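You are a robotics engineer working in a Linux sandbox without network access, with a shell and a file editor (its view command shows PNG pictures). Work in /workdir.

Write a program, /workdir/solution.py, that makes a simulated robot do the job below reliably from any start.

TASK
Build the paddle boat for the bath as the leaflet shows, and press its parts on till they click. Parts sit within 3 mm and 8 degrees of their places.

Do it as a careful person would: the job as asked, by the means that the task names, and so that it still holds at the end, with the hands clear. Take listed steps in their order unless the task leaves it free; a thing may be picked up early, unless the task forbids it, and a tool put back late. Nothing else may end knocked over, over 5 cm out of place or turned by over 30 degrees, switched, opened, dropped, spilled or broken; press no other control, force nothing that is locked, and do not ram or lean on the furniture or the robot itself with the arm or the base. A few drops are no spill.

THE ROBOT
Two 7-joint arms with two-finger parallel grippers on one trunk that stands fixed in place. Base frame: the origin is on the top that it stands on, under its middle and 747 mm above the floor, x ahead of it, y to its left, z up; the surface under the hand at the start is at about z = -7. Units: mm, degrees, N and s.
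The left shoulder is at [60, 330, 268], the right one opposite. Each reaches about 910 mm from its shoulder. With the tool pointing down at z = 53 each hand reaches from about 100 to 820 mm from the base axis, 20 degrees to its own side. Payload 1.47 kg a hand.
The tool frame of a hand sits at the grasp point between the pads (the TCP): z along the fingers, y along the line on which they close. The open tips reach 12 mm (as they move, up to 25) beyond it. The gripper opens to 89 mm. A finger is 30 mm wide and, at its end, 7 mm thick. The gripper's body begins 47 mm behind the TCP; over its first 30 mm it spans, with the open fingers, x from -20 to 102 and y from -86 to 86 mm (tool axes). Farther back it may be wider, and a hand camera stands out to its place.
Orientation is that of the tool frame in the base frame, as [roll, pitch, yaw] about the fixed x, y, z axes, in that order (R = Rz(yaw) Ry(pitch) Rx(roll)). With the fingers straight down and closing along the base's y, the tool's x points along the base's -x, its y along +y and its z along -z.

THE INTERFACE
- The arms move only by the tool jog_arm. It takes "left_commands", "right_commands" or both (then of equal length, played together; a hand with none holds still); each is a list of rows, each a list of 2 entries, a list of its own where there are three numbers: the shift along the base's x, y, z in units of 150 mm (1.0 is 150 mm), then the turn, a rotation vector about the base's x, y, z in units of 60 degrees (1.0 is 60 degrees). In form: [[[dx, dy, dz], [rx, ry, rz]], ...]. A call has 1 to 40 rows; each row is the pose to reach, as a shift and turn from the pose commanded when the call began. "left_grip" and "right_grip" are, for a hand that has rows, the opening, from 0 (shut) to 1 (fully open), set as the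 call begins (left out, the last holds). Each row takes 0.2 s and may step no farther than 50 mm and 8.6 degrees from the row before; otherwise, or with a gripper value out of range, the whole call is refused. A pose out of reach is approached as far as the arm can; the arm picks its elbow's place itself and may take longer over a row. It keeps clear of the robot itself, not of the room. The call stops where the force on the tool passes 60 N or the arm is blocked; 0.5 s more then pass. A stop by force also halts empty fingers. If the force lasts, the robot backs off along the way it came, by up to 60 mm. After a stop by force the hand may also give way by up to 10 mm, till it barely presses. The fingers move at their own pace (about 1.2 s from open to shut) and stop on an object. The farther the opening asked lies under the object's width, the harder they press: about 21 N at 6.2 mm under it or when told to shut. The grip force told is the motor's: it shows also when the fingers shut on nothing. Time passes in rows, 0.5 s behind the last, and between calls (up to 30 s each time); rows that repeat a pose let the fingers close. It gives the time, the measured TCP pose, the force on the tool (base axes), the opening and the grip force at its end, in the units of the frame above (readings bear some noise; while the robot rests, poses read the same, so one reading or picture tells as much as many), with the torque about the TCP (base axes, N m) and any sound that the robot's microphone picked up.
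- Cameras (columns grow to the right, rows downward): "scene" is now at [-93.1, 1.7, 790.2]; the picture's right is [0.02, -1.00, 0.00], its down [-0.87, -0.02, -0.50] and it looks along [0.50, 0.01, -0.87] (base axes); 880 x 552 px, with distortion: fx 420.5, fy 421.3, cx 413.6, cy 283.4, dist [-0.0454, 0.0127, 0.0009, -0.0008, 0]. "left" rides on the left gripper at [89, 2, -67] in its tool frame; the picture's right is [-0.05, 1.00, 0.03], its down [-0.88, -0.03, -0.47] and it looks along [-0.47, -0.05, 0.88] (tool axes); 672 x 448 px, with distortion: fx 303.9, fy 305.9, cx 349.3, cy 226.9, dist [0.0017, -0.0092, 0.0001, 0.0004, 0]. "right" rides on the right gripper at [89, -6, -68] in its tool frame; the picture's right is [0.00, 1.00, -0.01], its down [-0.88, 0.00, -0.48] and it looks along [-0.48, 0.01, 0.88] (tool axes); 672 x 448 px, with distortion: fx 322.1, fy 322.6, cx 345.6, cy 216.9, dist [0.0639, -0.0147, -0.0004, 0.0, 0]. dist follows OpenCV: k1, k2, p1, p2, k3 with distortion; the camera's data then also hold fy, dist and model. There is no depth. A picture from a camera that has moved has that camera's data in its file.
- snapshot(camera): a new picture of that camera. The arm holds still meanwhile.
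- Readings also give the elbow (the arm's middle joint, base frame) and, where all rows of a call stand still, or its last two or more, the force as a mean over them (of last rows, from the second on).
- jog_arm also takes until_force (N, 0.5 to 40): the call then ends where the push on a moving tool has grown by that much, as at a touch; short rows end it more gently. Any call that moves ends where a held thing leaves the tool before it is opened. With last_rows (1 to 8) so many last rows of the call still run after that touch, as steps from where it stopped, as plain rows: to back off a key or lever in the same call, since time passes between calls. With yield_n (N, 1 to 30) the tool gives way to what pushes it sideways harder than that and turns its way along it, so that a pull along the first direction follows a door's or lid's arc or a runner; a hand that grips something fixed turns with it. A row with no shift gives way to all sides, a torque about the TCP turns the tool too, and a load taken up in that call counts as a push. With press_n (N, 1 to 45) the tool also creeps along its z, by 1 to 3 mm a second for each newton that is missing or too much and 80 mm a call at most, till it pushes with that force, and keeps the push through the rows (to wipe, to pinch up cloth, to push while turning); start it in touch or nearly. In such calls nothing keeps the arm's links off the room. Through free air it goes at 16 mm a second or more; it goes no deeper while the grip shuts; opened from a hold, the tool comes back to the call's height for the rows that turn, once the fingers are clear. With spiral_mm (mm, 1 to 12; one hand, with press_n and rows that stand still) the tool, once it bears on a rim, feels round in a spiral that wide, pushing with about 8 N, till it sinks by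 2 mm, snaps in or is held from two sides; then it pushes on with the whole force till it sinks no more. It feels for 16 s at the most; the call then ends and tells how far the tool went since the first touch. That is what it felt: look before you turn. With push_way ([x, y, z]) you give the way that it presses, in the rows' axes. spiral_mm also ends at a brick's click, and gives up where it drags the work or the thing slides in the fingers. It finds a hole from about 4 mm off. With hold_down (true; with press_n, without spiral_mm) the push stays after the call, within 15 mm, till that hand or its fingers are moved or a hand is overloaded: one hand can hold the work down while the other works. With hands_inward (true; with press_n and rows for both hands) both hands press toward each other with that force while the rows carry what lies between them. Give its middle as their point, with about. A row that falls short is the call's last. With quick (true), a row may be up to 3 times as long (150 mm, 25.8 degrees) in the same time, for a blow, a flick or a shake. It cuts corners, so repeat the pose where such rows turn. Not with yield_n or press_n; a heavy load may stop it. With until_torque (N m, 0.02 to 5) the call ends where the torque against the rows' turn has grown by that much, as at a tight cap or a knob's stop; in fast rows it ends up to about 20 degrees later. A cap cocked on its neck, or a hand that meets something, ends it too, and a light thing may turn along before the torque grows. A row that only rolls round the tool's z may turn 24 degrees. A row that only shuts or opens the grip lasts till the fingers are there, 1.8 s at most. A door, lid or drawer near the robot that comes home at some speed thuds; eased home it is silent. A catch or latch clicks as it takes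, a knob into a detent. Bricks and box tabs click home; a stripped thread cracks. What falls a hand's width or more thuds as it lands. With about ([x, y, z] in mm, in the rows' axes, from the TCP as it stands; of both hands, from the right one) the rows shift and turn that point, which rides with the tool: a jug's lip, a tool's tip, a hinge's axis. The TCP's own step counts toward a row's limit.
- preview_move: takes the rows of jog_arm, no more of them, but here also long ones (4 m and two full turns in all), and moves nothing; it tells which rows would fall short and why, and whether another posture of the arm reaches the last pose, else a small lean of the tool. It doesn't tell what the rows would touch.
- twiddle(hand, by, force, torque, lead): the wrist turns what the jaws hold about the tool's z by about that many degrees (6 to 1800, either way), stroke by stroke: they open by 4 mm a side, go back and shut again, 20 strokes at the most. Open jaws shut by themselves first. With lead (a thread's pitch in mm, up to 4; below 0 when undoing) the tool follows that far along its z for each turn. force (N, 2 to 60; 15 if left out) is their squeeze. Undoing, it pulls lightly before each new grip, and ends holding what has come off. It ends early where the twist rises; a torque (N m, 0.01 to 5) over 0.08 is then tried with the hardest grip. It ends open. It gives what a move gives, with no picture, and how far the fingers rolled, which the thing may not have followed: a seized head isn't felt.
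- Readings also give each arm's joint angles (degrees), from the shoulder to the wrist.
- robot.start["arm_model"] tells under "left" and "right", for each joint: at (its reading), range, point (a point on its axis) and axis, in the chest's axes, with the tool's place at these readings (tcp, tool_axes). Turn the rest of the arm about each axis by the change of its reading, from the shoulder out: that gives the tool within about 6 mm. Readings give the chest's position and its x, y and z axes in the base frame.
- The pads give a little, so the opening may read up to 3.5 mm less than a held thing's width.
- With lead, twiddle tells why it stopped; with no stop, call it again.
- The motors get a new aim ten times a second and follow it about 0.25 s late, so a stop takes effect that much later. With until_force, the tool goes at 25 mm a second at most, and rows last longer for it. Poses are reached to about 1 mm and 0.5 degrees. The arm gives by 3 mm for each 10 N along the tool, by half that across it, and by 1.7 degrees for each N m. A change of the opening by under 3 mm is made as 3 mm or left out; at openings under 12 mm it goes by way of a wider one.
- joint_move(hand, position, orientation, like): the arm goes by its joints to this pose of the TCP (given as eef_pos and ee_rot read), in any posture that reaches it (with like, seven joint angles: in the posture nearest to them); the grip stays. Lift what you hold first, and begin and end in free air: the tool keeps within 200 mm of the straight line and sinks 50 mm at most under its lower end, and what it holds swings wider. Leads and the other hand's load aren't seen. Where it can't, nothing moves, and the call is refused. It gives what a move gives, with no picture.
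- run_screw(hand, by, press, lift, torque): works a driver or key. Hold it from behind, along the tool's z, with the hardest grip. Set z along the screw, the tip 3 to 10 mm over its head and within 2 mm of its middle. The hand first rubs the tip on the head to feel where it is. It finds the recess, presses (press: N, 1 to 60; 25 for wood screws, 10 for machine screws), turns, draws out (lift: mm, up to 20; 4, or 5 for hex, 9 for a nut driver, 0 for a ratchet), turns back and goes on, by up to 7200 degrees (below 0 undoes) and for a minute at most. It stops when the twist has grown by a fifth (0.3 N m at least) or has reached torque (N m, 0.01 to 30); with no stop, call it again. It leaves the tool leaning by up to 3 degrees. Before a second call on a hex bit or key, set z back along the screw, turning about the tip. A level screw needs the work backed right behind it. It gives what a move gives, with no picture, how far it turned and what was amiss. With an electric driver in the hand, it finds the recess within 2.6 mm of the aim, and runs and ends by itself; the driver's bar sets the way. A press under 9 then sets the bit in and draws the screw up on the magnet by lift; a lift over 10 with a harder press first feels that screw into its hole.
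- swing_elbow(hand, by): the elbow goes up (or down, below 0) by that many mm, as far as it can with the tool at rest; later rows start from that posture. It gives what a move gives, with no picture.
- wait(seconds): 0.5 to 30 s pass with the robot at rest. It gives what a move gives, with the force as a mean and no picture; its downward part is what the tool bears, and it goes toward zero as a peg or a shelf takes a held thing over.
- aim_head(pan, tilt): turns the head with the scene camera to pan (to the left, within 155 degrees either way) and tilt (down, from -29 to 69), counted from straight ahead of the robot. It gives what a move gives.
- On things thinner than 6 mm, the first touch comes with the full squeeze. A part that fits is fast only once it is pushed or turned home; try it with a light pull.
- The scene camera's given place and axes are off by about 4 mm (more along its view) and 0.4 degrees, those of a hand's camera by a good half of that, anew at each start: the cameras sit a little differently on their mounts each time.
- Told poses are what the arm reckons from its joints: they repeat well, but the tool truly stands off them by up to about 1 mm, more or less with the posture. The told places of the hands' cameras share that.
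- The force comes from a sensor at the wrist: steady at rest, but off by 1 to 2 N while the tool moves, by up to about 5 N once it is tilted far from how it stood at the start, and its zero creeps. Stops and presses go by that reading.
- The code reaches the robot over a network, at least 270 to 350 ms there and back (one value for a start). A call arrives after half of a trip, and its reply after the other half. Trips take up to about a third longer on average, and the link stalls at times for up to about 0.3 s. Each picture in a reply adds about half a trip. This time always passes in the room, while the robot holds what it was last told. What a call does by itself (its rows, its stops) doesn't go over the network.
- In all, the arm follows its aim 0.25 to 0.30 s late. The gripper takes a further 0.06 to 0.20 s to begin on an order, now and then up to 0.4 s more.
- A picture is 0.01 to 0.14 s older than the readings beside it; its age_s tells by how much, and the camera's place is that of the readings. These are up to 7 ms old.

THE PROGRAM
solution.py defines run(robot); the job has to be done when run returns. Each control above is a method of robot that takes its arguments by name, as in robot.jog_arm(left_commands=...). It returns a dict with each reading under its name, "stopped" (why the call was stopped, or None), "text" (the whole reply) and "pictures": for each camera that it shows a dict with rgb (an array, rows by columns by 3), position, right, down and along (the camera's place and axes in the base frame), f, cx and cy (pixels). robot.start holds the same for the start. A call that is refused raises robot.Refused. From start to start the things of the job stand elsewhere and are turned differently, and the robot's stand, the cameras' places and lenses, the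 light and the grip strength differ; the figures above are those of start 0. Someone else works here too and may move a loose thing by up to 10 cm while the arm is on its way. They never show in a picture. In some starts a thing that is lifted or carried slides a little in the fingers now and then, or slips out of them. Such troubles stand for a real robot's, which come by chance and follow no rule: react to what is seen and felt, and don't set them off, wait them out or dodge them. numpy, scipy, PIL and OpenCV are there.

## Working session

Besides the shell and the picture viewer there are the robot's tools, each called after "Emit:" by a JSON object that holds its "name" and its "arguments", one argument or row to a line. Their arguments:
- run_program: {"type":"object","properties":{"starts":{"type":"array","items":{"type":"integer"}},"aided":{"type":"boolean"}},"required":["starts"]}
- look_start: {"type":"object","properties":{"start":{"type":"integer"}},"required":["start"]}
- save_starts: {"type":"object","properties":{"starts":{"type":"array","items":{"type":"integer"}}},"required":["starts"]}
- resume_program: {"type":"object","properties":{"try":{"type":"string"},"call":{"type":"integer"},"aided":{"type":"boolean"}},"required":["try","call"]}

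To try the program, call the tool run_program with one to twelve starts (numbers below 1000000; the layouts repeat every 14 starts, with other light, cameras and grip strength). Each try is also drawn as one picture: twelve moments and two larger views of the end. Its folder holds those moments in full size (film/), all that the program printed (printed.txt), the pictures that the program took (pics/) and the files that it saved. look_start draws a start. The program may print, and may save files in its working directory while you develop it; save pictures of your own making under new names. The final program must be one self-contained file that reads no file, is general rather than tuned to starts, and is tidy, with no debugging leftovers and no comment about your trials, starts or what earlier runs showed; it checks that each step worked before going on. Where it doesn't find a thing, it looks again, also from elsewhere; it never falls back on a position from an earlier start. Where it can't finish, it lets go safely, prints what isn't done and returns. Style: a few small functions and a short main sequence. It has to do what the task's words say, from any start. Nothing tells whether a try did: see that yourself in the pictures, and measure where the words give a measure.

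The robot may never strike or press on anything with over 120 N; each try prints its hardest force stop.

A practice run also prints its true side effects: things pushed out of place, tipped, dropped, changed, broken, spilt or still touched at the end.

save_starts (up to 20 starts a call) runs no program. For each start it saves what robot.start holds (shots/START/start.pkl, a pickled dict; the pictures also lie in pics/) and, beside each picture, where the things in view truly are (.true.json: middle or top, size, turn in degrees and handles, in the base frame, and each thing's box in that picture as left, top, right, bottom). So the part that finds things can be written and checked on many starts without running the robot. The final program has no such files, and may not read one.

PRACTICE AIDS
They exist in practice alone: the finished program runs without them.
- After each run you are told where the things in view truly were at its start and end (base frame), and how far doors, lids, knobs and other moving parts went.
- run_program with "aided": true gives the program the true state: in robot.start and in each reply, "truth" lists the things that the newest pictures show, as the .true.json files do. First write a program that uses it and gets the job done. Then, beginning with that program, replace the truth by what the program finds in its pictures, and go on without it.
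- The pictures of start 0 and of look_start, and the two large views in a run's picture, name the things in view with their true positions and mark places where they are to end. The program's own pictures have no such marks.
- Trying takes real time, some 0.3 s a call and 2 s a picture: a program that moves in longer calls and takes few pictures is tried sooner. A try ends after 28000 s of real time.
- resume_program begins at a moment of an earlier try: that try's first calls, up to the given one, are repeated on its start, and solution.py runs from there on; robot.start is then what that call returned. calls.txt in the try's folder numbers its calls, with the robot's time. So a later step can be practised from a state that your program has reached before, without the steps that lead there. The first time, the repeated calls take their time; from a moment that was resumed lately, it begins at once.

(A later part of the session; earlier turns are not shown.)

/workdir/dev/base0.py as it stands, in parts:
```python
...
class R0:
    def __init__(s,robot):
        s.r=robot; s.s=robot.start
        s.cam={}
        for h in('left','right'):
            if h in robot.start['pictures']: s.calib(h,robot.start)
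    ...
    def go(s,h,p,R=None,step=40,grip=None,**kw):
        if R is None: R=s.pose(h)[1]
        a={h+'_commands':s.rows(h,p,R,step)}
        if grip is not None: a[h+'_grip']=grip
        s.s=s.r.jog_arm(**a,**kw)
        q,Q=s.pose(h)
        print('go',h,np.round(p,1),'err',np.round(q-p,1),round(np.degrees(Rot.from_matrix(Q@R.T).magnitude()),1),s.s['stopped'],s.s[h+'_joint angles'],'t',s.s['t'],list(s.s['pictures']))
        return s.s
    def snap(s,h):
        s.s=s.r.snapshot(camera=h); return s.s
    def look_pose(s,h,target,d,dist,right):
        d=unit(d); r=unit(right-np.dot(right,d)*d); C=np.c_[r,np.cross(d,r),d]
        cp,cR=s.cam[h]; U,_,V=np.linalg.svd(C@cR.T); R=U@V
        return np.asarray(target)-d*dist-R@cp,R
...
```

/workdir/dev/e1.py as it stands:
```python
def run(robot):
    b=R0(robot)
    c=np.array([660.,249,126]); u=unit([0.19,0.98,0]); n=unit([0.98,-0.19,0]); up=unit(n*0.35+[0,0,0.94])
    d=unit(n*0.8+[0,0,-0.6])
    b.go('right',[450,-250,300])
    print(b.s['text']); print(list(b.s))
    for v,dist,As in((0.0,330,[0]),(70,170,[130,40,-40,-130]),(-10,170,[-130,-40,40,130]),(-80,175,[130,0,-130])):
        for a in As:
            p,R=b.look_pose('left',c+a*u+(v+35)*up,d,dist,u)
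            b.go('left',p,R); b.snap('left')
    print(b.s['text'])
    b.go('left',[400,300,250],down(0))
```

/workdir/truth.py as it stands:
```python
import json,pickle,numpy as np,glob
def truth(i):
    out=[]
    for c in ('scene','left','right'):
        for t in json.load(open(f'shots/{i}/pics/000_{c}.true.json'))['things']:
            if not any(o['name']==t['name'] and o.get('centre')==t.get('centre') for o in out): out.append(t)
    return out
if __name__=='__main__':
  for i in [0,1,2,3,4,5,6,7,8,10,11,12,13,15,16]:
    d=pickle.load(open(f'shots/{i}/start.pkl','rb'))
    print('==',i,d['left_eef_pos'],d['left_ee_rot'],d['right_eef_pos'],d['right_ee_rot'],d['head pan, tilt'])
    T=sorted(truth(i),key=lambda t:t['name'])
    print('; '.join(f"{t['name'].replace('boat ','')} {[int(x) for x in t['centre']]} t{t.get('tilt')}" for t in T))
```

Emit:
{"name": "run_program", "arguments": {
  "starts": [15],
  "aided": true
}}

```text
start 15: the program crashed; ended at 6 s after 3 calls; force stops 0; side effects: none; picture: runs/003_start15/film.png
truly, at the start (base frame, mm): boat hull middle [283.0, 321.0, 31.0], turned -153.0 degrees; paddle wheel middle [506.0, 96.0, 35.0], turned 64.0 degrees; life ring middle [476.0, 353.0, 12.0], turned 19.0 degrees; boat cabin middle [499.0, 465.0, 27.0], turned -165.0 degrees; axle clip middle [396.0, 168.0, 14.0], turned -100.0 degrees; axle clip middle [353.0, 55.0, 14.0], turned -97.0 degrees; deck vent middle [359.0, 142.0, 17.0], turned 47.0 degrees; deck vent middle [206.0, 102.0, 14.0], turned 171.0 degrees; wheelhouse middle [597.0, 612.0, 20.0], turned 166.0 degrees; smokestack middle [373.0, 608.0, 19.0], turned -139.0 degrees; smokestack crown middle [341.0, 462.0, 14.0], turned -66.0 degrees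; duck captain middle [430.0, 27.0, 19.0], turned -94.0 degrees; boat mast middle [528.0, 182.0, 15.0], turned -149.0 degrees; boat flag middle [440.0, -55.0, 14.0], turned 104.0 degrees; boat leaflet middle [695.0, 242.0, 126.0], turned -101.0 degrees; bath boat board middle [421.0, 290.0, 3.0], turned -102.0 degrees
truly, at the end (base frame, mm): boat hull middle [283.0, 321.0, 31.0], turned -153.0 degrees; paddle wheel middle [506.0, 96.0, 35.0], turned 64.0 degrees; life ring middle [476.0, 353.0, 12.0], turned 19.0 degrees; boat cabin middle [499.0, 465.0, 27.0], turned -165.0 degrees; axle clip middle [396.0, 168.0, 14.0], turned -100.0 degrees; axle clip middle [353.0, 55.0, 14.0], turned -97.0 degrees; deck vent middle [359.0, 142.0, 17.0], turned 47.0 degrees; deck vent middle [206.0, 102.0, 14.0], turned 171.0 degrees; wheelhouse middle [597.0, 612.0, 20.0], turned 166.0 degrees; smokestack middle [373.0, 608.0, 19.0], turned -139.0 degrees; smokestack crown middle [341.0, 462.0, 14.0], turned -66.0 degrees; duck captain middle [430.0, 27.0, 19.0], turned -94.0 degrees; boat mast middle [528.0, 182.0, 15.0], turned -149.0 degrees; boat flag middle [440.0, -55.0, 14.0], turned 104.0 degrees; boat leaflet middle [695.0, 242.0, 126.0], turned -101.0 degrees; folded pajama top middle [532.0, -363.0, 30.0], turned -12.0 degrees
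go right [ 450 -250  300] err [0.1 1.  0. ] 0.0 None [2.5, -15.8, 8.1, 121.2, 2.3, 74.4, -170.3] t 2.9 []
t: 2.9
left_eef_pos: [447.0, 477.7, 311.2]
left_ee_rot: [-180.0, 0.0, -180.0]
left_wrist_force: [0.1, 0.0, 0.0]
left_ft_torque: [0.0, 0.01, 0.0]
left_gripper_width: 88.8
left_grip_force: 0.1
left_joint angles: [-52.7, -14.5, 28.1, 116.5, 7.0, 76.5, 153.0]
left_elbow: [61.9, 292.1, 563.2]
right_eef_pos: [450.1, -249.0, 300.0]
right_ee_rot: [180.0, 0.0, 180.0]
right_wrist_force: [0.1, 0.0, -0.2]
right_ft_torque: [0.01, 0.01, 0.0]
right_gripper_width: 88.8
right_grip_force: 0.0
right_joint angles: [2.5, -15.8, 8.1, 121.2, 2.3, 74.4, -170.3]
right_elbow: [29.9, -324.1, 564.0]
right joints allow a turn about the tool's z of: [360.0, -10.0]
chest position: [0.1, -0.2, 267.9]
chest axes: [[1.0, 0.0, 0.0], [0.0, 1.0, 0.0], [0.0, 0.0, 1.0]]
head pan, tilt: [22.9, 56.3]
['stopped', 'text', 't', 'left_eef_pos', 'left_ee_rot', 'left_wrist_force', 'left_ft_torque', 'left_gripper_width', 'left_grip_force', 'left_joint angles', 'left_elbow', 'right_eef_pos', 'right_ee_rot', 'right_wrist_force', 'right_ft_torque', 'right_gripper_width', 'right_grip_force', 'right_joint angles', 'right_elbow', "right joints allow a turn about the tool's z of", 'chest position', 'chest axes', 'head pan, tilt', 'truth', 'pictures']
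go left [520.7 283.9 325.4] err [ 0.   0.  -0.2] 0.2 None [-39.2, -24.0, 36.9, 125.8, 24.8, 55.5, 157.8] t 4.9 []
Traceback (most recent call last):
  File "solution.py", line 43, in run
    b.go('left',p,R); b.snap('left')
    ~~~~^^^^^^^^^^^^
  File "solution.py", line 21, in go
    a={h+'_commands':s.rows(h,p,R,step)}
                     ~~~~~~^^^^^^^^^^^^
  File "solution.py", line 16, in rows
    p0,R0_=s.pose(h); d=np.asarray(p,float)-p0; w=np.degrees(Rot.from_matrix(R@R0_.T).as_rotvec())
           ~~~~~~^^^
  File "solution.py", line 14, in pose
    return np.array(s.s[h+'_eef_pos'],float),Rot.from_euler('xyz',s.s[h+'_ee_rot'],degrees=True).as_matrix()
                    ~~~^^^^^^^^^^^^^^
KeyError: 'left_eef_pos'
```

```bash
cd /workdir; python3 - <<'E'
s=open('dev/base0.py').read()
s=s.replace("s.s=s.r.snapshot(camera=h); return s.s","""o=s.r.snapshot(camera=h); s.log.append((h,o,s.s)); pickle.dump(s.log,open('snaps.pkl','wb')); return o""").replace("s.cam={}","s.cam={}; s.log=[]")
open('dev/base0.py','w').write(s)
E
cat dev/base0.py dev/e1.py > solution.py
```

```text
(no output)
```

Emit:
{"name": "run_program", "arguments": {
  "starts": [15],
  "aided": true
}}

```text
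start 15: the program ran to its end; ended at 34 s after 26 calls; force stops 0; side effects: none; picture: runs/004_start15/film.png
truly, at the start (base frame, mm): boat hull middle [283.0, 321.0, 31.0], turned -153.0 degrees; paddle wheel middle [506.0, 96.0, 35.0], turned 64.0 degrees; life ring middle [476.0, 353.0, 12.0], turned 19.0 degrees; boat cabin middle [499.0, 465.0, 27.0], turned -165.0 degrees; axle clip middle [396.0, 168.0, 14.0], turned -100.0 degrees; axle clip middle [353.0, 55.0, 14.0], turned -97.0 degrees; deck vent middle [359.0, 142.0, 17.0], turned 47.0 degrees; deck vent middle [206.0, 102.0, 14.0], turned 171.0 degrees; wheelhouse middle [597.0, 612.0, 20.0], turned 166.0 degrees; smokestack middle [373.0, 608.0, 19.0], turned -139.0 degrees; smokestack crown middle [341.0, 462.0, 14.0], turned -66.0 degrees; duck captain middle [430.0, 27.0, 19.0], turned -94.0 degrees; boat mast middle [528.0, 182.0, 15.0], turned -149.0 degrees; boat flag middle [440.0, -55.0, 14.0], turned 104.0 degrees; boat leaflet middle [695.0, 242.0, 126.0], turned -101.0 degrees; bath boat board middle [421.0, 290.0, 3.0], turned -102.0 degrees
truly, at the end (base frame, mm): boat hull middle [283.0, 321.0, 31.0], turned -153.0 degrees; paddle wheel middle [506.0, 96.0, 35.0], turned 64.0 degrees; life ring middle [476.0, 353.0, 12.0], turned 19.0 degrees; axle clip middle [396.0, 168.0, 14.0], turned -100.0 degrees; axle clip middle [353.0, 55.0, 14.0], turned -97.0 degrees; deck vent middle [359.0, 142.0, 17.0], turned 47.0 degrees; deck vent middle [206.0, 102.0, 14.0], turned 171.0 degrees; smokestack middle [373.0, 608.0, 19.0], turned -139.0 degrees; smokestack crown middle [341.0, 462.0, 14.0], turned -66.0 degrees; duck captain middle [430.0, 27.0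, 19.0], turned -94.0 degrees; boat mast middle [528.0, 182.0, 15.0], turned -149.0 degrees; boat flag middle [440.0, -55.0, 14.0], turned 104.0 degrees; bath boat board middle [421.0, 290.0, 3.0], turned -102.0 degrees; folded pajama top middle [532.0, -363.0, 30.0], turned -12.0 degrees; folded pajama top middle [532.0, -355.0, 9.0], turned -13.0 degrees; teal pajama top middle [279.0, -271.0, 21.0], its own corners (two of the hem, then the upper outer ends) [[291.0, -325.0, 2.0], [274.0, -266.0, 1.0], [346.0, -252.0, 0.0], [157.0, -289.0, 1.0]], the middle of its top edge [255.0, -219.0, 1.0], 22% lying open
ght_ee_rot', 'right_wrist_force', 'right_ft_torque', 'right_gripper_width', 'right_grip_force', 'right_joint angles', 'right_elbow', "right joints allow a turn about the tool's z of", 'chest position', 'chest axes', 'head pan, tilt', 'truth', 'pictures']
go left [520.7 283.9 325.4] err [-0.2 -0.8  0.1] 0.2 None [-39.2, -24.0, 37.0, 125.7, 24.8, 55.6, 157.9] t 4.9 []
go left [695.1 382.5 295. ] err [ 0.8  0.2 -0. ] 0.1 None [-41.1, 20.8, 40.8, 91.6, -8.2, 52.5, 170.1] t 7.7 []
go left [677.9 294.2 295. ] err [-0.8  1.6  0.3] 0.2 None [-24.1, 13.4, 28.8, 98.2, -2.8, 49.3, 175.3] t 10.4 []
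go left [662.7 215.6 295. ] err [ 0.4 -0.6 -0.3] 0.2 None [33.0, 11.9, -25.0, 99.7, 9.2, 48.8, 175.5] t 12.5 []
go left [645.6 127.3 295. ] err [-0.2  0.1  0.2] 0.3 None [71.1, 21.8, -60.7, 97.0, 23.9, 52.5, 175.3] t 14.7 []
go left [618.2 132.6 220. ] err [ 0.1 -1.4  0.3] 0.1 None [80.6, 23.7, -66.7, 111.3, 31.1, 40.8, 170.2] t 17.4 []
go left [635.3 220.9 220. ] err [ 0.  -0.  -0.3] 0.1 None [70.9, 20.8, -65.7, 112.9, 32.6, 40.8, 159.2] t 19.4 []
go left [650.5 299.5 220. ] err [0.3 0.9 0.3] 0.1 None [58.8, 21.4, -62.8, 110.7, 36.0, 43.2, 148.7] t 21.5 []
go left [667.6 387.8 220. ] err [-0.3  0.1  0.2] 0.1 None [43.2, 25.2, -58.4, 104.6, 41.2, 48.2, 137.4] t 23.7 []
go left [639.7 393.2 157.4] err [ 0.5  0.1 -0.8] 0.1 None [42.5, 24.8, -54.7, 114.7, 46.9, 38.8, 130.3] t 25.5 []
go left [615.  265.6 157.4] err [-0.5 -0.2  0.6] 0.4 None [64.9, 20.1, -60.7, 122.7, 40.4, 31.3, 148.0] t 27.7 []
go left [590.3 138.  157.4] err [ 0.  -0.1 -0.5] 0.1 None [80.7, 23.1, -62.3, 121.8, 35.9, 29.9, 166.2] t 30.6 []
t: 30.6
left_eef_pos: [590.3, 137.9, 156.9]
left_ee_rot: [-177.8, 20.9, 171.2]
left_wrist_force: [0.0, 0.0, -0.3]
left_ft_torque: [0.0, 0.01, 0.01]
left_gripper_width: 88.8
left_grip_force: 0.0
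left_joint angles: [80.7, 23.1, -62.3, 121.8, 35.9, 29.9, 166.2]
left_elbow: [128.0, 201.9, 527.9]
right_eef_pos: [450.2, -249.3, 300.3]
right_ee_rot: [180.0, 0.0, 180.0]
right_wrist_force: [-0.1, -0.1, 0.1]
right_ft_torque: [0.01, -0.01, 0.0]
right_gripper_width: 88.8
right_grip_force: 0.0
right_joint angles: [2.5, -15.8, 8.1, 121.1, 2.3, 74.5, -170.3]
right_elbow: [29.9, -324.1, 564.0]
left joints allow a turn about the tool's z of: [360.0, -20.0]
chest position: [0.1, -0.2, 267.9]
chest axes: [[1.0, 0.0, 0.0], [0.0, 1.0, 0.0], [0.0, 0.0, 1.0]]
head pan, tilt: [22.9, 56.3]
go left [400 300 250] err [-0.1  0.6  0.1] 0.4 None [124.5, 42.3, -131.9, 136.2, 30.8, 77.2, 156.0] t 33.6 []
```

```bash
cd /workdir; ls runs/004*/ runs/004*/pics; cat runs/004*/calls.txt; df -h /workdir
```

```text
runs/004_start15/:
calls.txt
film
film.png
pics
printed.txt
snaps.pkl
solution.py

runs/004_start15/pics:
000_left.json
000_left.png
000_right.json
000_right.png
000_scene.json
000_scene.png
003_left.json
003_left.png
006_left.json
006_left.png
009_left.json
009_left.png
011_left.json
011_left.png
013_left.json
013_left.png
016_left.json
016_left.png
018_left.json
018_left.png
020_left.json
020_left.png
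023_left.json
023_left.png
025_left.json
025_left.png
027_left.json
027_left.png
030_left.json
030_left.png
1 2.9 s jog_arm
2 4.9 s jog_arm
3 5.3 s snapshot
4 7.7 s jog_arm
5 8.0 s snapshot
6 10.4 s jog_arm
7 10.8 s snapshot
8 12.5 s jog_arm
9 12.9 s snapshot
10 14.7 s jog_arm
11 15.0 s snapshot
12 17.4 s jog_arm
13 17.8 s snapshot
14 19.4 s jog_arm
15 19.7 s snapshot
16 21.5 s jog_arm
17 21.9 s snapshot
18 23.7 s jog_arm
19 24.0 s snapshot
20 25.5 s jog_arm
21 25.8 s snapshot
22 27.7 s jog_arm
23 28.0 s snapshot
24 30.6 s jog_arm
25 30.9 s snapshot
26 33.6 s jog_arm
Filesystem      Size  Used Avail Use% Mounted on
/dev/vda        252G  1.5G   80G   2% /
```

```bash
cd /workdir; cat > mont.py <<'E'
import cv2,numpy as np,sys
def mont(ims,cols,out,scale=1.0,rot=False):
    ims=[cv2.imread(i) if isinstance(i,str) else i for i in ims]
    ims=[cv2.resize(i[::-1,::-1] if rot else i,None,fx=scale,fy=scale,interpolation=cv2.INTER_CUBIC if scale>1 else cv2.INTER_AREA) for i in ims]
    H=max(i.shape[0] for i in ims);W=max(i.shape[1] for i in ims)
    rows=-(-len(ims)//cols); M=np.zeros((rows*H,cols*W,3),np.uint8)
    for k,i in enumerate(ims): M[k//cols*H:k//cols*H+i.shape[0],k%cols*W:k%cols*W+i.shape[1]]=i
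    cv2.imwrite(out,M)
if __name__=='__main__':
    mont(sys.argv[5:],int(sys.argv[2]),sys.argv[1],float(sys.argv[3]),int(sys.argv[4]))
E
P=runs/004_start15/pics; python3 mont.py v/a.png 1 2.5 1 $P/003_left.png; python3 mont.py v/b.png 2 1.45 1 $P/0{06,09,11,13}_left.png;  python3 mont.py v/c.png 2 1.45 1 $P/0{23,20,18,16}_left.png; python3 mont.py v/d.png 2 1.45 1 $P/0{25,27,30}_left.png
```

```text
(no output)
```

View /workdir/v/a.png

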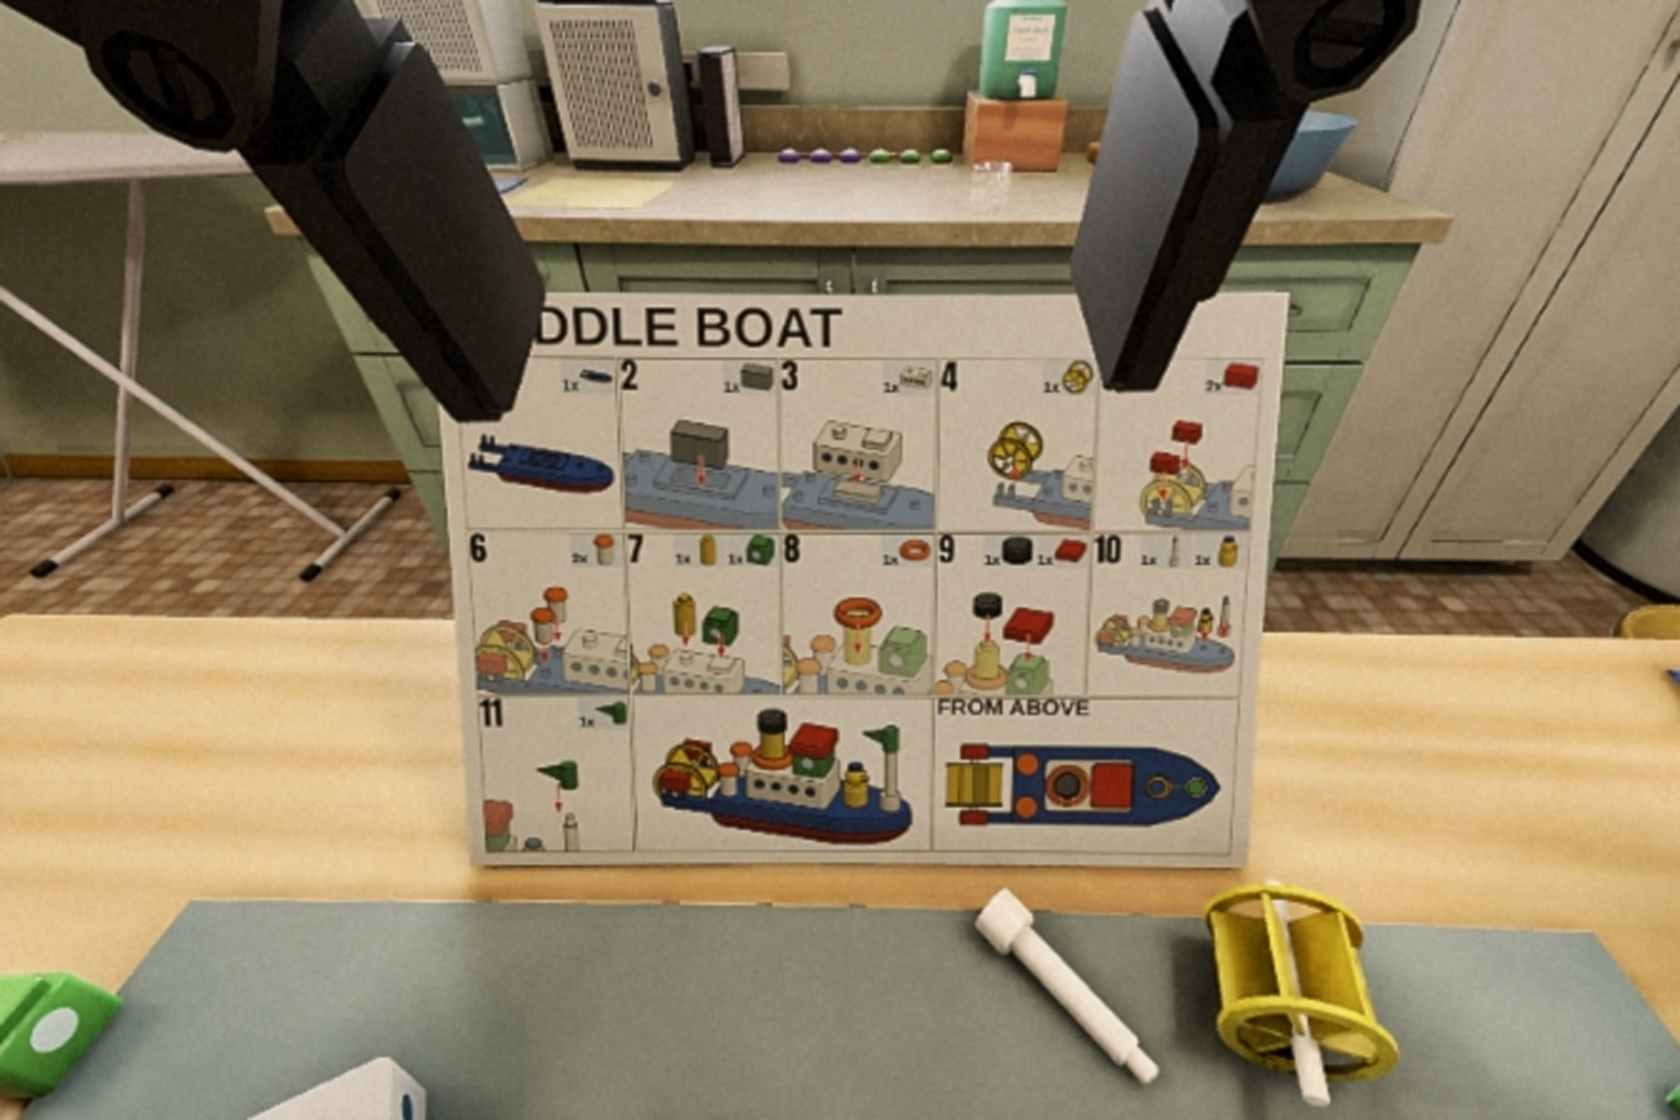

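View /workdir/v/b.png

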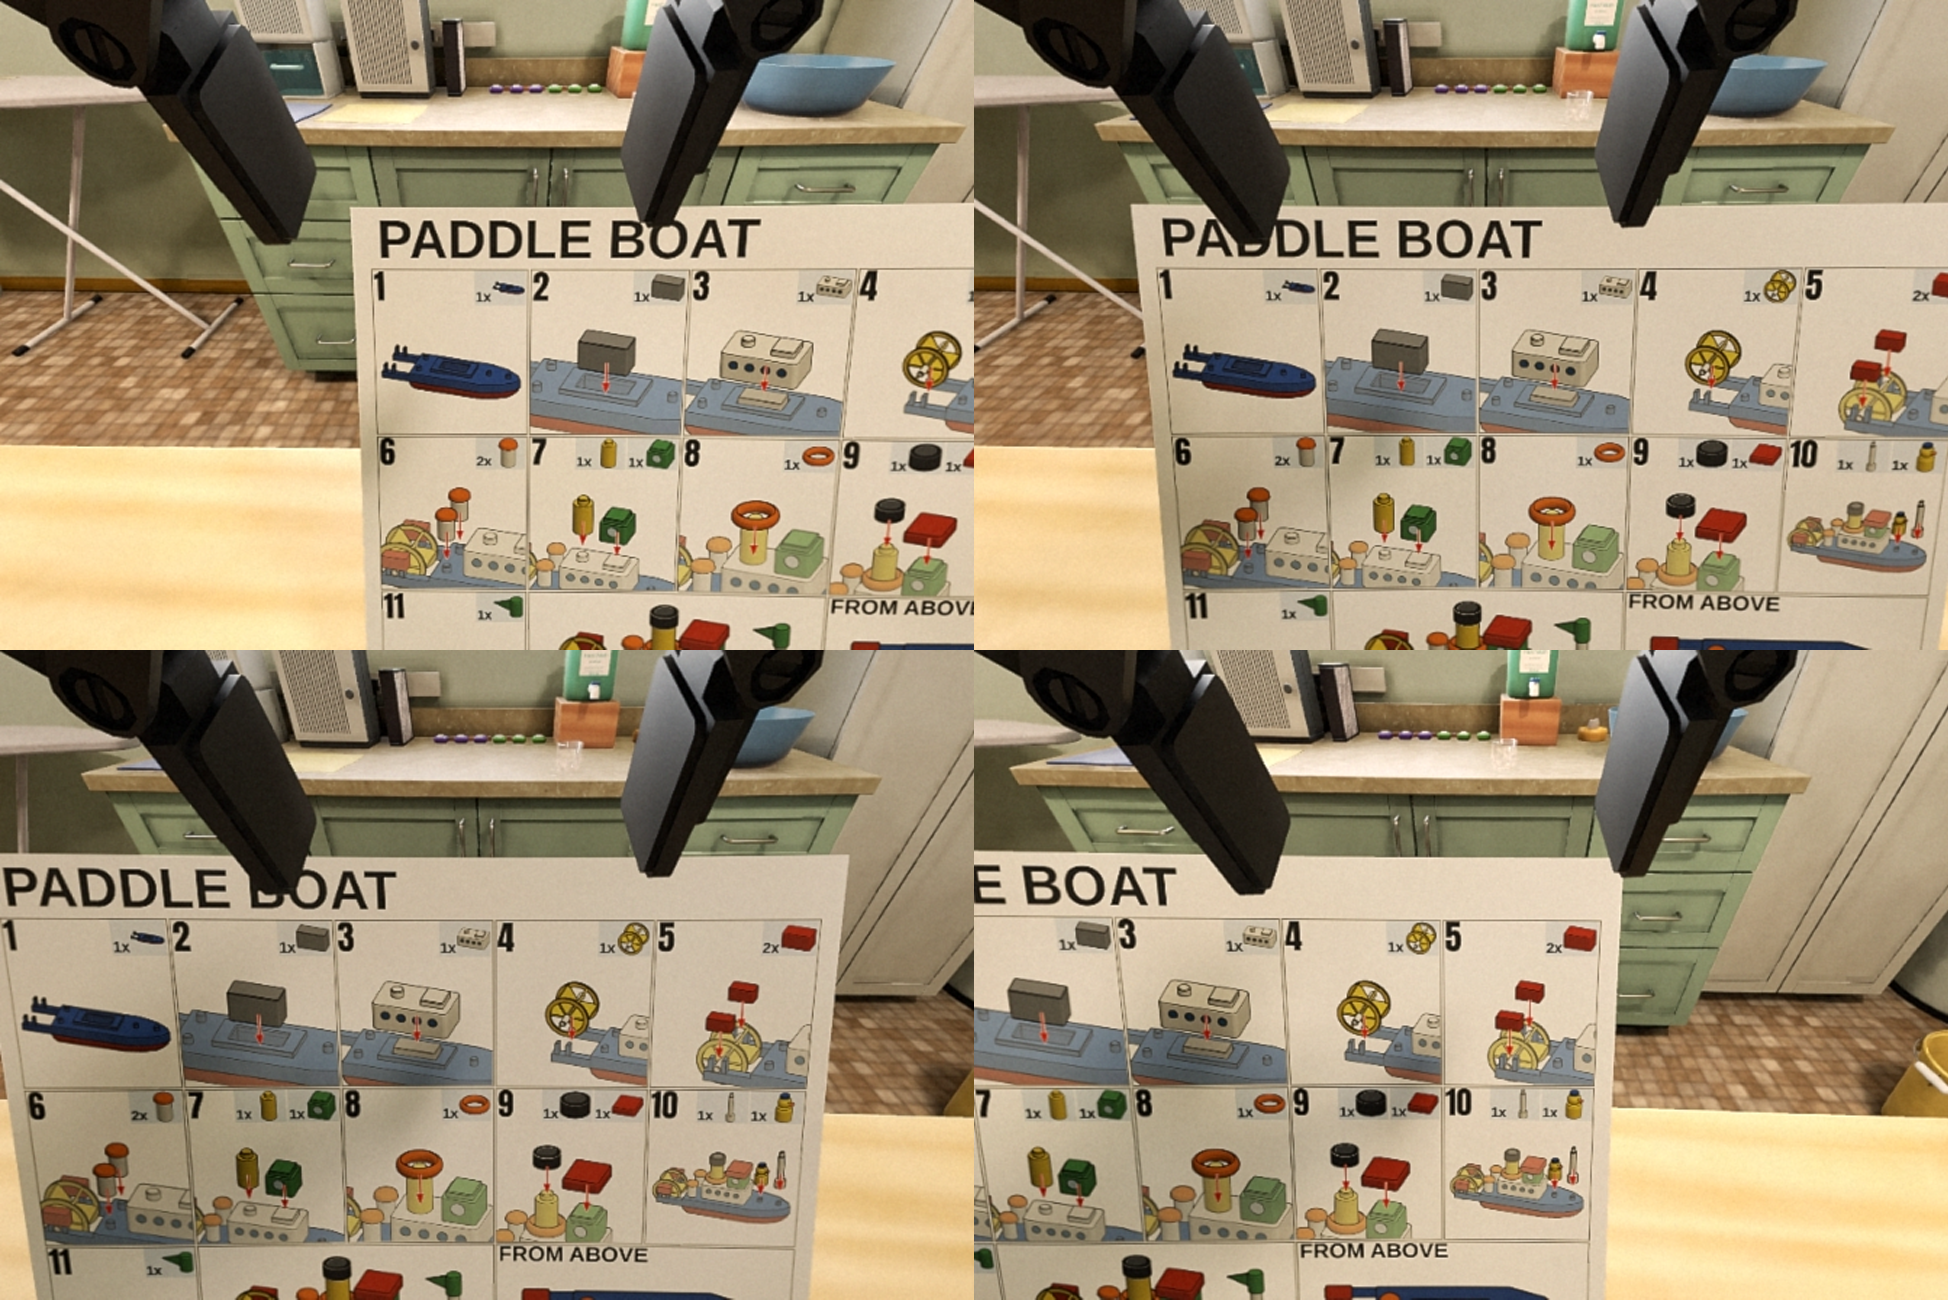

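View /workdir/v/d.png

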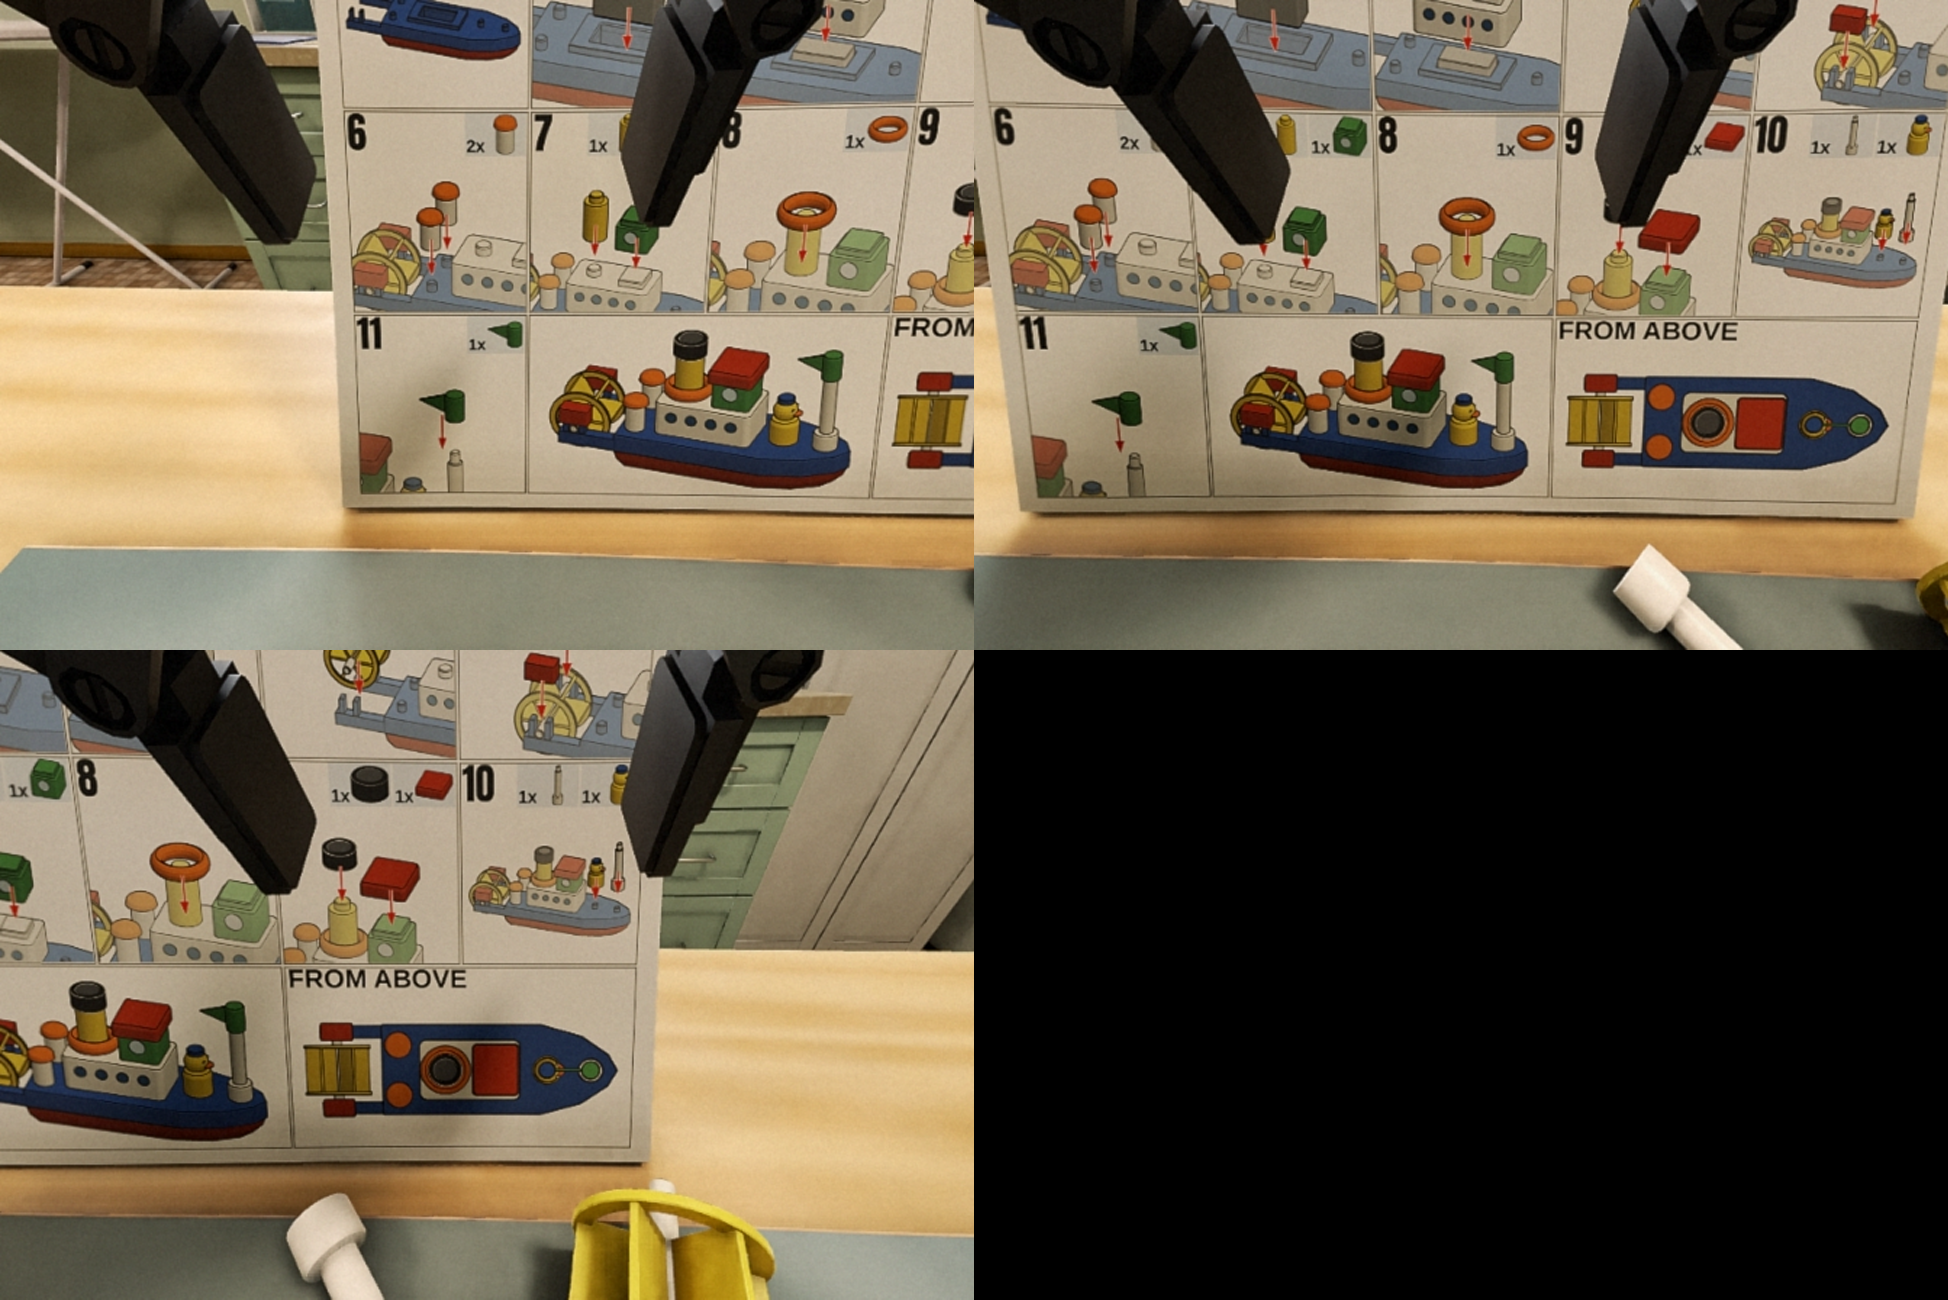

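```bash
cd /workdir
cat > dev/e2.py <<'E'
def run(robot):
    b=R0(robot)
    T=robot.start['truth']
    b.go('left',[330,330,400])
    print([t['name'] for t in T])
    seen=set()
    b.s=robot.joint_move(hand='right',position=[450,-100,250],orientation=[180,0,180],like=[30,0,0,100,0,90,-150])
    for t in T:
        if t['name'] in seen or 'paj' in t['name'] or 'leaf' in t['name'] or 'board' in t['name']: continue
        c=np.array(t['centre'])
        if np.hypot(c[0]-60,c[1]+330)>780: continue
        seen.add(t['name'])
        az=np.degrees(np.arctan2(c[1]+330,c[0]-60))
        cs=[c]
        if 'hull' in t['name']:
            u=np.array([np.cos(np.radians(t['yaw'])),np.sin(np.radians(t['yaw'])),0]); cs=[c-90*u,c,c+80*u]
        for c in cs:
          for el,dist,da in((5,150,0),(35,170,25),(55,175,-15)):
            a=np.radians(az+da); u=np.array([np.cos(a),np.sin(a),0]); e=np.radians(el)
            if 'hull' in t['name']: dist+=15
            p,R=b.look_pose('right',c+(25*u if el>40 else 0),u*np.sin(e)+[0,0,-np.cos(e)],dist,np.cross([0,0,1],u))
            p[2]=max(p[2],78)
            print(t['name'],end=' ');b.go('right',p,R); b.snap('right')
E
cat dev/base0.py dev/e2.py > solution.py
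```

```text
(no output)
```

Emit:
{"name": "run_program", "arguments": {
  "starts": [8],
  "aided": true
}}

```text
start 8: the program ran to its end; ended at 130 s after 92 calls; force stops 0; side effects: none; picture: runs/005_start8/film.png
truly, at the start (base frame, mm): boat hull middle [550.0, -261.0, 25.0], turned 81.0 degrees; ballast block middle [394.0, -205.0, 17.0], turned -175.0 degrees; paddle wheel middle [725.0, -170.0, 30.0], turned 108.0 degrees; life ring middle [281.0, -99.0, 7.0], turned 35.0 degrees; boat cabin middle [423.0, -137.0, 22.0], turned -7.0 degrees; axle clip middle [722.0, -283.0, 8.0], turned -7.0 degrees; axle clip middle [869.0, -296.0, 8.0], turned -115.0 degrees; deck vent middle [767.0, -68.0, 11.0], turned 71.0 degrees; deck vent middle [704.0, -63.0, 11.0], turned -151.0 degrees; wheelhouse middle [352.0, 87.0, 17.0], turned 109.0 degrees; smokestack middle [283.0, 15.0, 13.0], turned -45.0 degrees; wheelhouse roof middle [508.0, -42.0, 8.0], turned 178.0 degrees; smokestack crown middle [527.0, 46.0, 8.0], turned -21.0 degrees; duck captain middle [647.0, -86.0, 13.0], turned 50.0 degrees; boat mast middle [843.0, -174.0, 9.0], turned -150.0 degrees; boat flag middle [653.0, -22.0, 9.0], turned -23.0 degrees
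truly, at the end (base frame, mm): boat hull middle [550.0, -261.0, 25.0], turned 81.0 degrees; ballast block middle [394.0, -205.0, 17.0], turned -175.0 degrees; paddle wheel middle [725.0, -170.0, 30.0], turned 108.0 degrees; life ring middle [281.0, -99.0, 7.0], turned 35.0 degrees; boat cabin middle [423.0, -137.0, 22.0], turned -7.0 degrees; axle clip middle [722.0, -283.0, 8.0], turned -7.0 degrees; axle clip middle [869.0, -296.0, 8.0], turned -115.0 degrees; deck vent middle [767.0, -68.0, 11.0], turned 71.0 degrees; deck vent middle [704.0, -63.0, 11.0], turned -151.0 degrees; wheelhouse middle [352.0, 87.0, 17.0], turned 109.0 degrees; smokestack middle [283.0, 15.0, 13.0], turned -45.0 degrees; wheelhouse roof middle [508.0, -42.0, 8.0], turned 178.0 degrees; smokestack crown middle [527.0, 46.0, 8.0], turned -21.0 degrees; duck captain middle [647.0, -86.0, 13.0], turned 50.0 degrees; boat mast middle [843.0, -174.0, 9.0], turned -150.0 degrees; boat flag middle [653.0, -22.0, 9.0], turned -23.0 degrees
, 95.6, -164.3] t 77.3 []
deck vent go right [753.6 -71.6  78. ] err [ 0.7 -1.3 -0.8] 0.2 None [-16.0, 76.1, 73.0, 68.3, -82.1, 64.1, -131.7] t 80.4 []
wheelhouse go right [368.  105.8  78. ] err [-0.5  0.1  0.2] 0.3 None [18.2, 75.6, 76.8, 64.5, -54.6, 111.2, -149.5] t 84.2 []
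wheelhouse go right [352.1  74.4  84.2] err [ 0.4 -0.2  0.3] 0.3 None [-14.2, 74.6, 90.0, 112.3, -72.0, 84.3, -161.2] t 86.5 []
wheelhouse go right [343.   76.4  78.7] err [-0.   0.2 -0. ] 0.3 None [-25.3, 72.2, 89.0, 132.1, -94.2, 67.0, -107.9] t 89.1 []
smokestack go right [298.3  34.4  78. ] err [0.2 0.1 0.4] 0.5 None [-1.3, 74.2, 84.3, 97.6, -53.3, 104.8, -138.7] t 91.8 []
smokestack go right [283.6   2.4  80.2] err [-0.7  0.1 -0.3] 0.2 None [-28.2, 78.6, 95.9, 133.7, -74.4, 86.0, -154.8] t 94.2 []
smokestack go right [274.4   4.1  78. ] err [ 1.  -0.1 -0.3] 0.4 None [-39.8, 78.5, 95.3, 151.4, -97.0, 72.9, -105.2] t 97.0 []
wheelhouse roof go right [530.  -30.6  78. ] err [-0.8  0.5 -0.4] 0.4 None [3.0, 79.5, 79.6, 51.5, -59.9, 116.1, -153.3] t 99.9 []
wheelhouse roof go right [503.4 -53.7  78. ] err [-0.1 -0.4  1. ] 0.4 None [-32.3, 78.5, 90.7, 106.9, -75.6, 87.6, -161.3] t 102.3 []
wheelhouse roof go right [495.7 -48.4  78. ] err [ 0.4 -0.  -0.4] 0.3 None [-44.0, 77.5, 89.6, 127.5, -97.0, 71.3, -109.8] t 105.0 []
smokestack crown go right [547.6  59.6  78. ] err [ -7.  -13.2   0.4] 7.0 None [29.2, 82.1, 72.7, 16.8, -64.5, 116.4, -166.5] t 108.0 []
smokestack crown go right [523.6  33.9  78. ] err [-0.4  0.3  0.5] 0.2 None [-14.6, 79.4, 88.3, 89.5, -76.0, 88.7, -167.3] t 110.5 []
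smokestack crown go right [515.4  38.4  78. ] err [-0.3 -0.1  0.5] 0.3 None [-27.0, 77.9, 87.1, 112.5, -95.3, 71.1, -114.2] t 113.1 []
duck captain go right [670.6 -78.7  78. ] err [-38.2  28.3  -0.4] 12.4 None [11.7, 82.0, 79.5, 25.1, -69.2, 110.1, -162.6] t 116.0 []
duck captain go right [640.4 -96.7  80.2] err [-0.2  0.8  0.5] 0.3 None [-23.6, 80.5, 87.9, 78.0, -76.9, 90.3, -171.3] t 118.1 []
duck captain go right [633.7 -90.1  78. ] err [ 0.4 -0.7 -0.1] 0.4 None [-37.9, 79.6, 86.5, 104.1, -95.5, 71.1, -117.6] t 120.8 []
boat flag go right [675.9 -12.7  78. ] err [-16.4 -29.9   0.2] 20.5 None [7.9, 81.6, 81.0, 32.1, -72.7, 103.2, -157.2] t 123.4 []
boat flag go right [647.3 -33.2  78. ] err [-0.2  1.1 -1.1] 0.3 None [-10.4, 85.8, 93.3, 64.6, -84.2, 95.9, -175.5] t 126.6 []
boat flag go right [640.1 -27.2  78. ] err [-0.1 -0.9  0.2] 0.4 None [-27.9, 87.5, 91.6, 96.4, -101.6, 77.8, -120.8] t 129.2 []
```

Emit:
{"name": "save_starts", "arguments": {
  "starts": [20,21,22,24,25,26,27,28,42,56,70,1001,1002,1004,1005,5000,5001,77777,123456,654321]
}}

```text
shots/20: start.pkl, pics/000_scene.true.json, pics/000_right.true.json, pics/000_left.true.json
shots/21: start.pkl, pics/000_scene.true.json, pics/000_right.true.json, pics/000_left.true.json
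shots/22: start.pkl, pics/000_scene.true.json, pics/000_right.true.json, pics/000_left.true.json
shots/24: start.pkl, pics/000_scene.true.json, pics/000_right.true.json, pics/000_left.true.json
shots/25: start.pkl, pics/000_scene.true.json, pics/000_right.true.json, pics/000_left.true.json
shots/26: start.pkl, pics/000_scene.true.json, pics/000_right.true.json, pics/000_left.true.json
shots/27: start.pkl, pics/000_scene.true.json, pics/000_right.true.json, pics/000_left.true.json
shots/28: start.pkl, pics/000_scene.true.json, pics/000_right.true.json, pics/000_left.true.json
shots/42: start.pkl, pics/000_scene.true.json, pics/000_right.true.json, pics/000_left.true.json
shots/56: start.pkl, pics/000_scene.true.json, pics/000_right.true.json, pics/000_left.true.json
start 70: the simulator could not run this start; take another
shots/1001: start.pkl, pics/000_scene.true.json, pics/000_right.true.json, pics/000_left.true.json
shots/1002: start.pkl, pics/000_scene.true.json, pics/000_right.true.json, pics/000_left.true.json
shots/1004: start.pkl, pics/000_scene.true.json, pics/000_right.true.json, pics/000_left.true.json
shots/1005: start.pkl, pics/000_scene.true.json, pics/000_right.true.json, pics/000_left.true.json
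shots/5000: start.pkl, pics/000_scene.true.json, pics/000_right.true.json, pics/000_left.true.json
shots/5001: start.pkl, pics/000_scene.true.json, pics/000_right.true.json, pics/000_left.true.json
shots/77777: start.pkl, pics/000_scene.true.json, pics/000_right.true.json, pics/000_left.true.json
shots/123456: start.pkl, pics/000_scene.true.json, pics/000_right.true.json, pics/000_left.true.json
shots/654321: start.pkl, pics/000_scene.true.json, pics/000_right.true.json, pics/000_left.true.json
```

```bash
cd /workdir; python3 -c "
from truth import *
for i in [0,28,42,56,1001,1002,1004,1005,5000,5001,77777,123456,654321]:
    T=sorted(truth(i),key=lambda t:t['name']); T0=truth(i%14)
    out=[]
    for t in T:
        c=[u for u in T0 if u['name']==t['name']]
        if c:
            u=min(c,key=lambda u:np.linalg.norm(np.subtract(u['centre'],t['centre'])))
            if np.linalg.norm(np.subtract(u['centre'],t['centre']))>4 or abs(u.get('tilt',0)-t.get('tilt',0))>5: out.append((t['name'],t['centre'],t.get('tilt'),u['centre']))
    print(i,i%14,out)
"
python3 - <<'E'
import pickle,sys,cv2
sys.path.insert(0,'/workdir')
from mont import mont
L=pickle.load(open('/workdir/runs/005_start8/snaps.pkl','rb'))
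print(len(L),list(L[0][1]),L[0][1]['text'])
ims=[o['pictures'][h]['rgb'][...,::-1] for h,o,s in L]
mont(ims[:9],3,'/workdir/v/a.png',1,1)
mont([i[100:350,220:470] for i in ims[9:27]],6,'/workdir/v/b.png',1.3,1)
mont([i[140:330,250:440] for i in ims[27:]],6,'/workdir/v/c.png',1.7,1)
E
```

```text
0 0 []
28 0 [('deck vent', [861.0, 9.0, 10.0], 79, [857.0, 8.0, 10.0]), ('paddle wheel', [916.0, 154.0, 22.0], 60, [956.0, 172.0, 23.0])]
42 0 [('deck vent', [861.0, 0.0, 8.0], 70, [857.0, 8.0, 10.0]), ('paddle wheel', [951.0, 169.0, 23.0], 162, [956.0, 172.0, 23.0])]
56 0 [('deck vent', [861.0, 0.0, 8.0], 70, [857.0, 8.0, 10.0]), ('paddle wheel', [955.0, 176.0, 23.0], 180, [956.0, 172.0, 23.0])]
1001 7 [('deck vent', [176.0, 64.0, 9.0], 105, [175.0, 60.0, 9.0])]
1002 8 []
1004 10 [('deck vent', [361.0, -3.0, 12.0], 68, [426.0, -42.0, 8.0]), ('deck vent', [426.0, -27.0, 8.0], 84, [426.0, -42.0, 8.0])]
1005 11 []
5000 2 [('duck captain', [535.0, -238.0, 10.0], 100, [561.0, -197.0, 10.0])]
5001 3 []
77777 7 [('deck vent', [177.0, 55.0, 9.0], 108, [175.0, 60.0, 9.0])]
123456 4 []
654321 3 []
45 ['stopped', 'text', 'taken', 'truth', 'pictures'] taken
```

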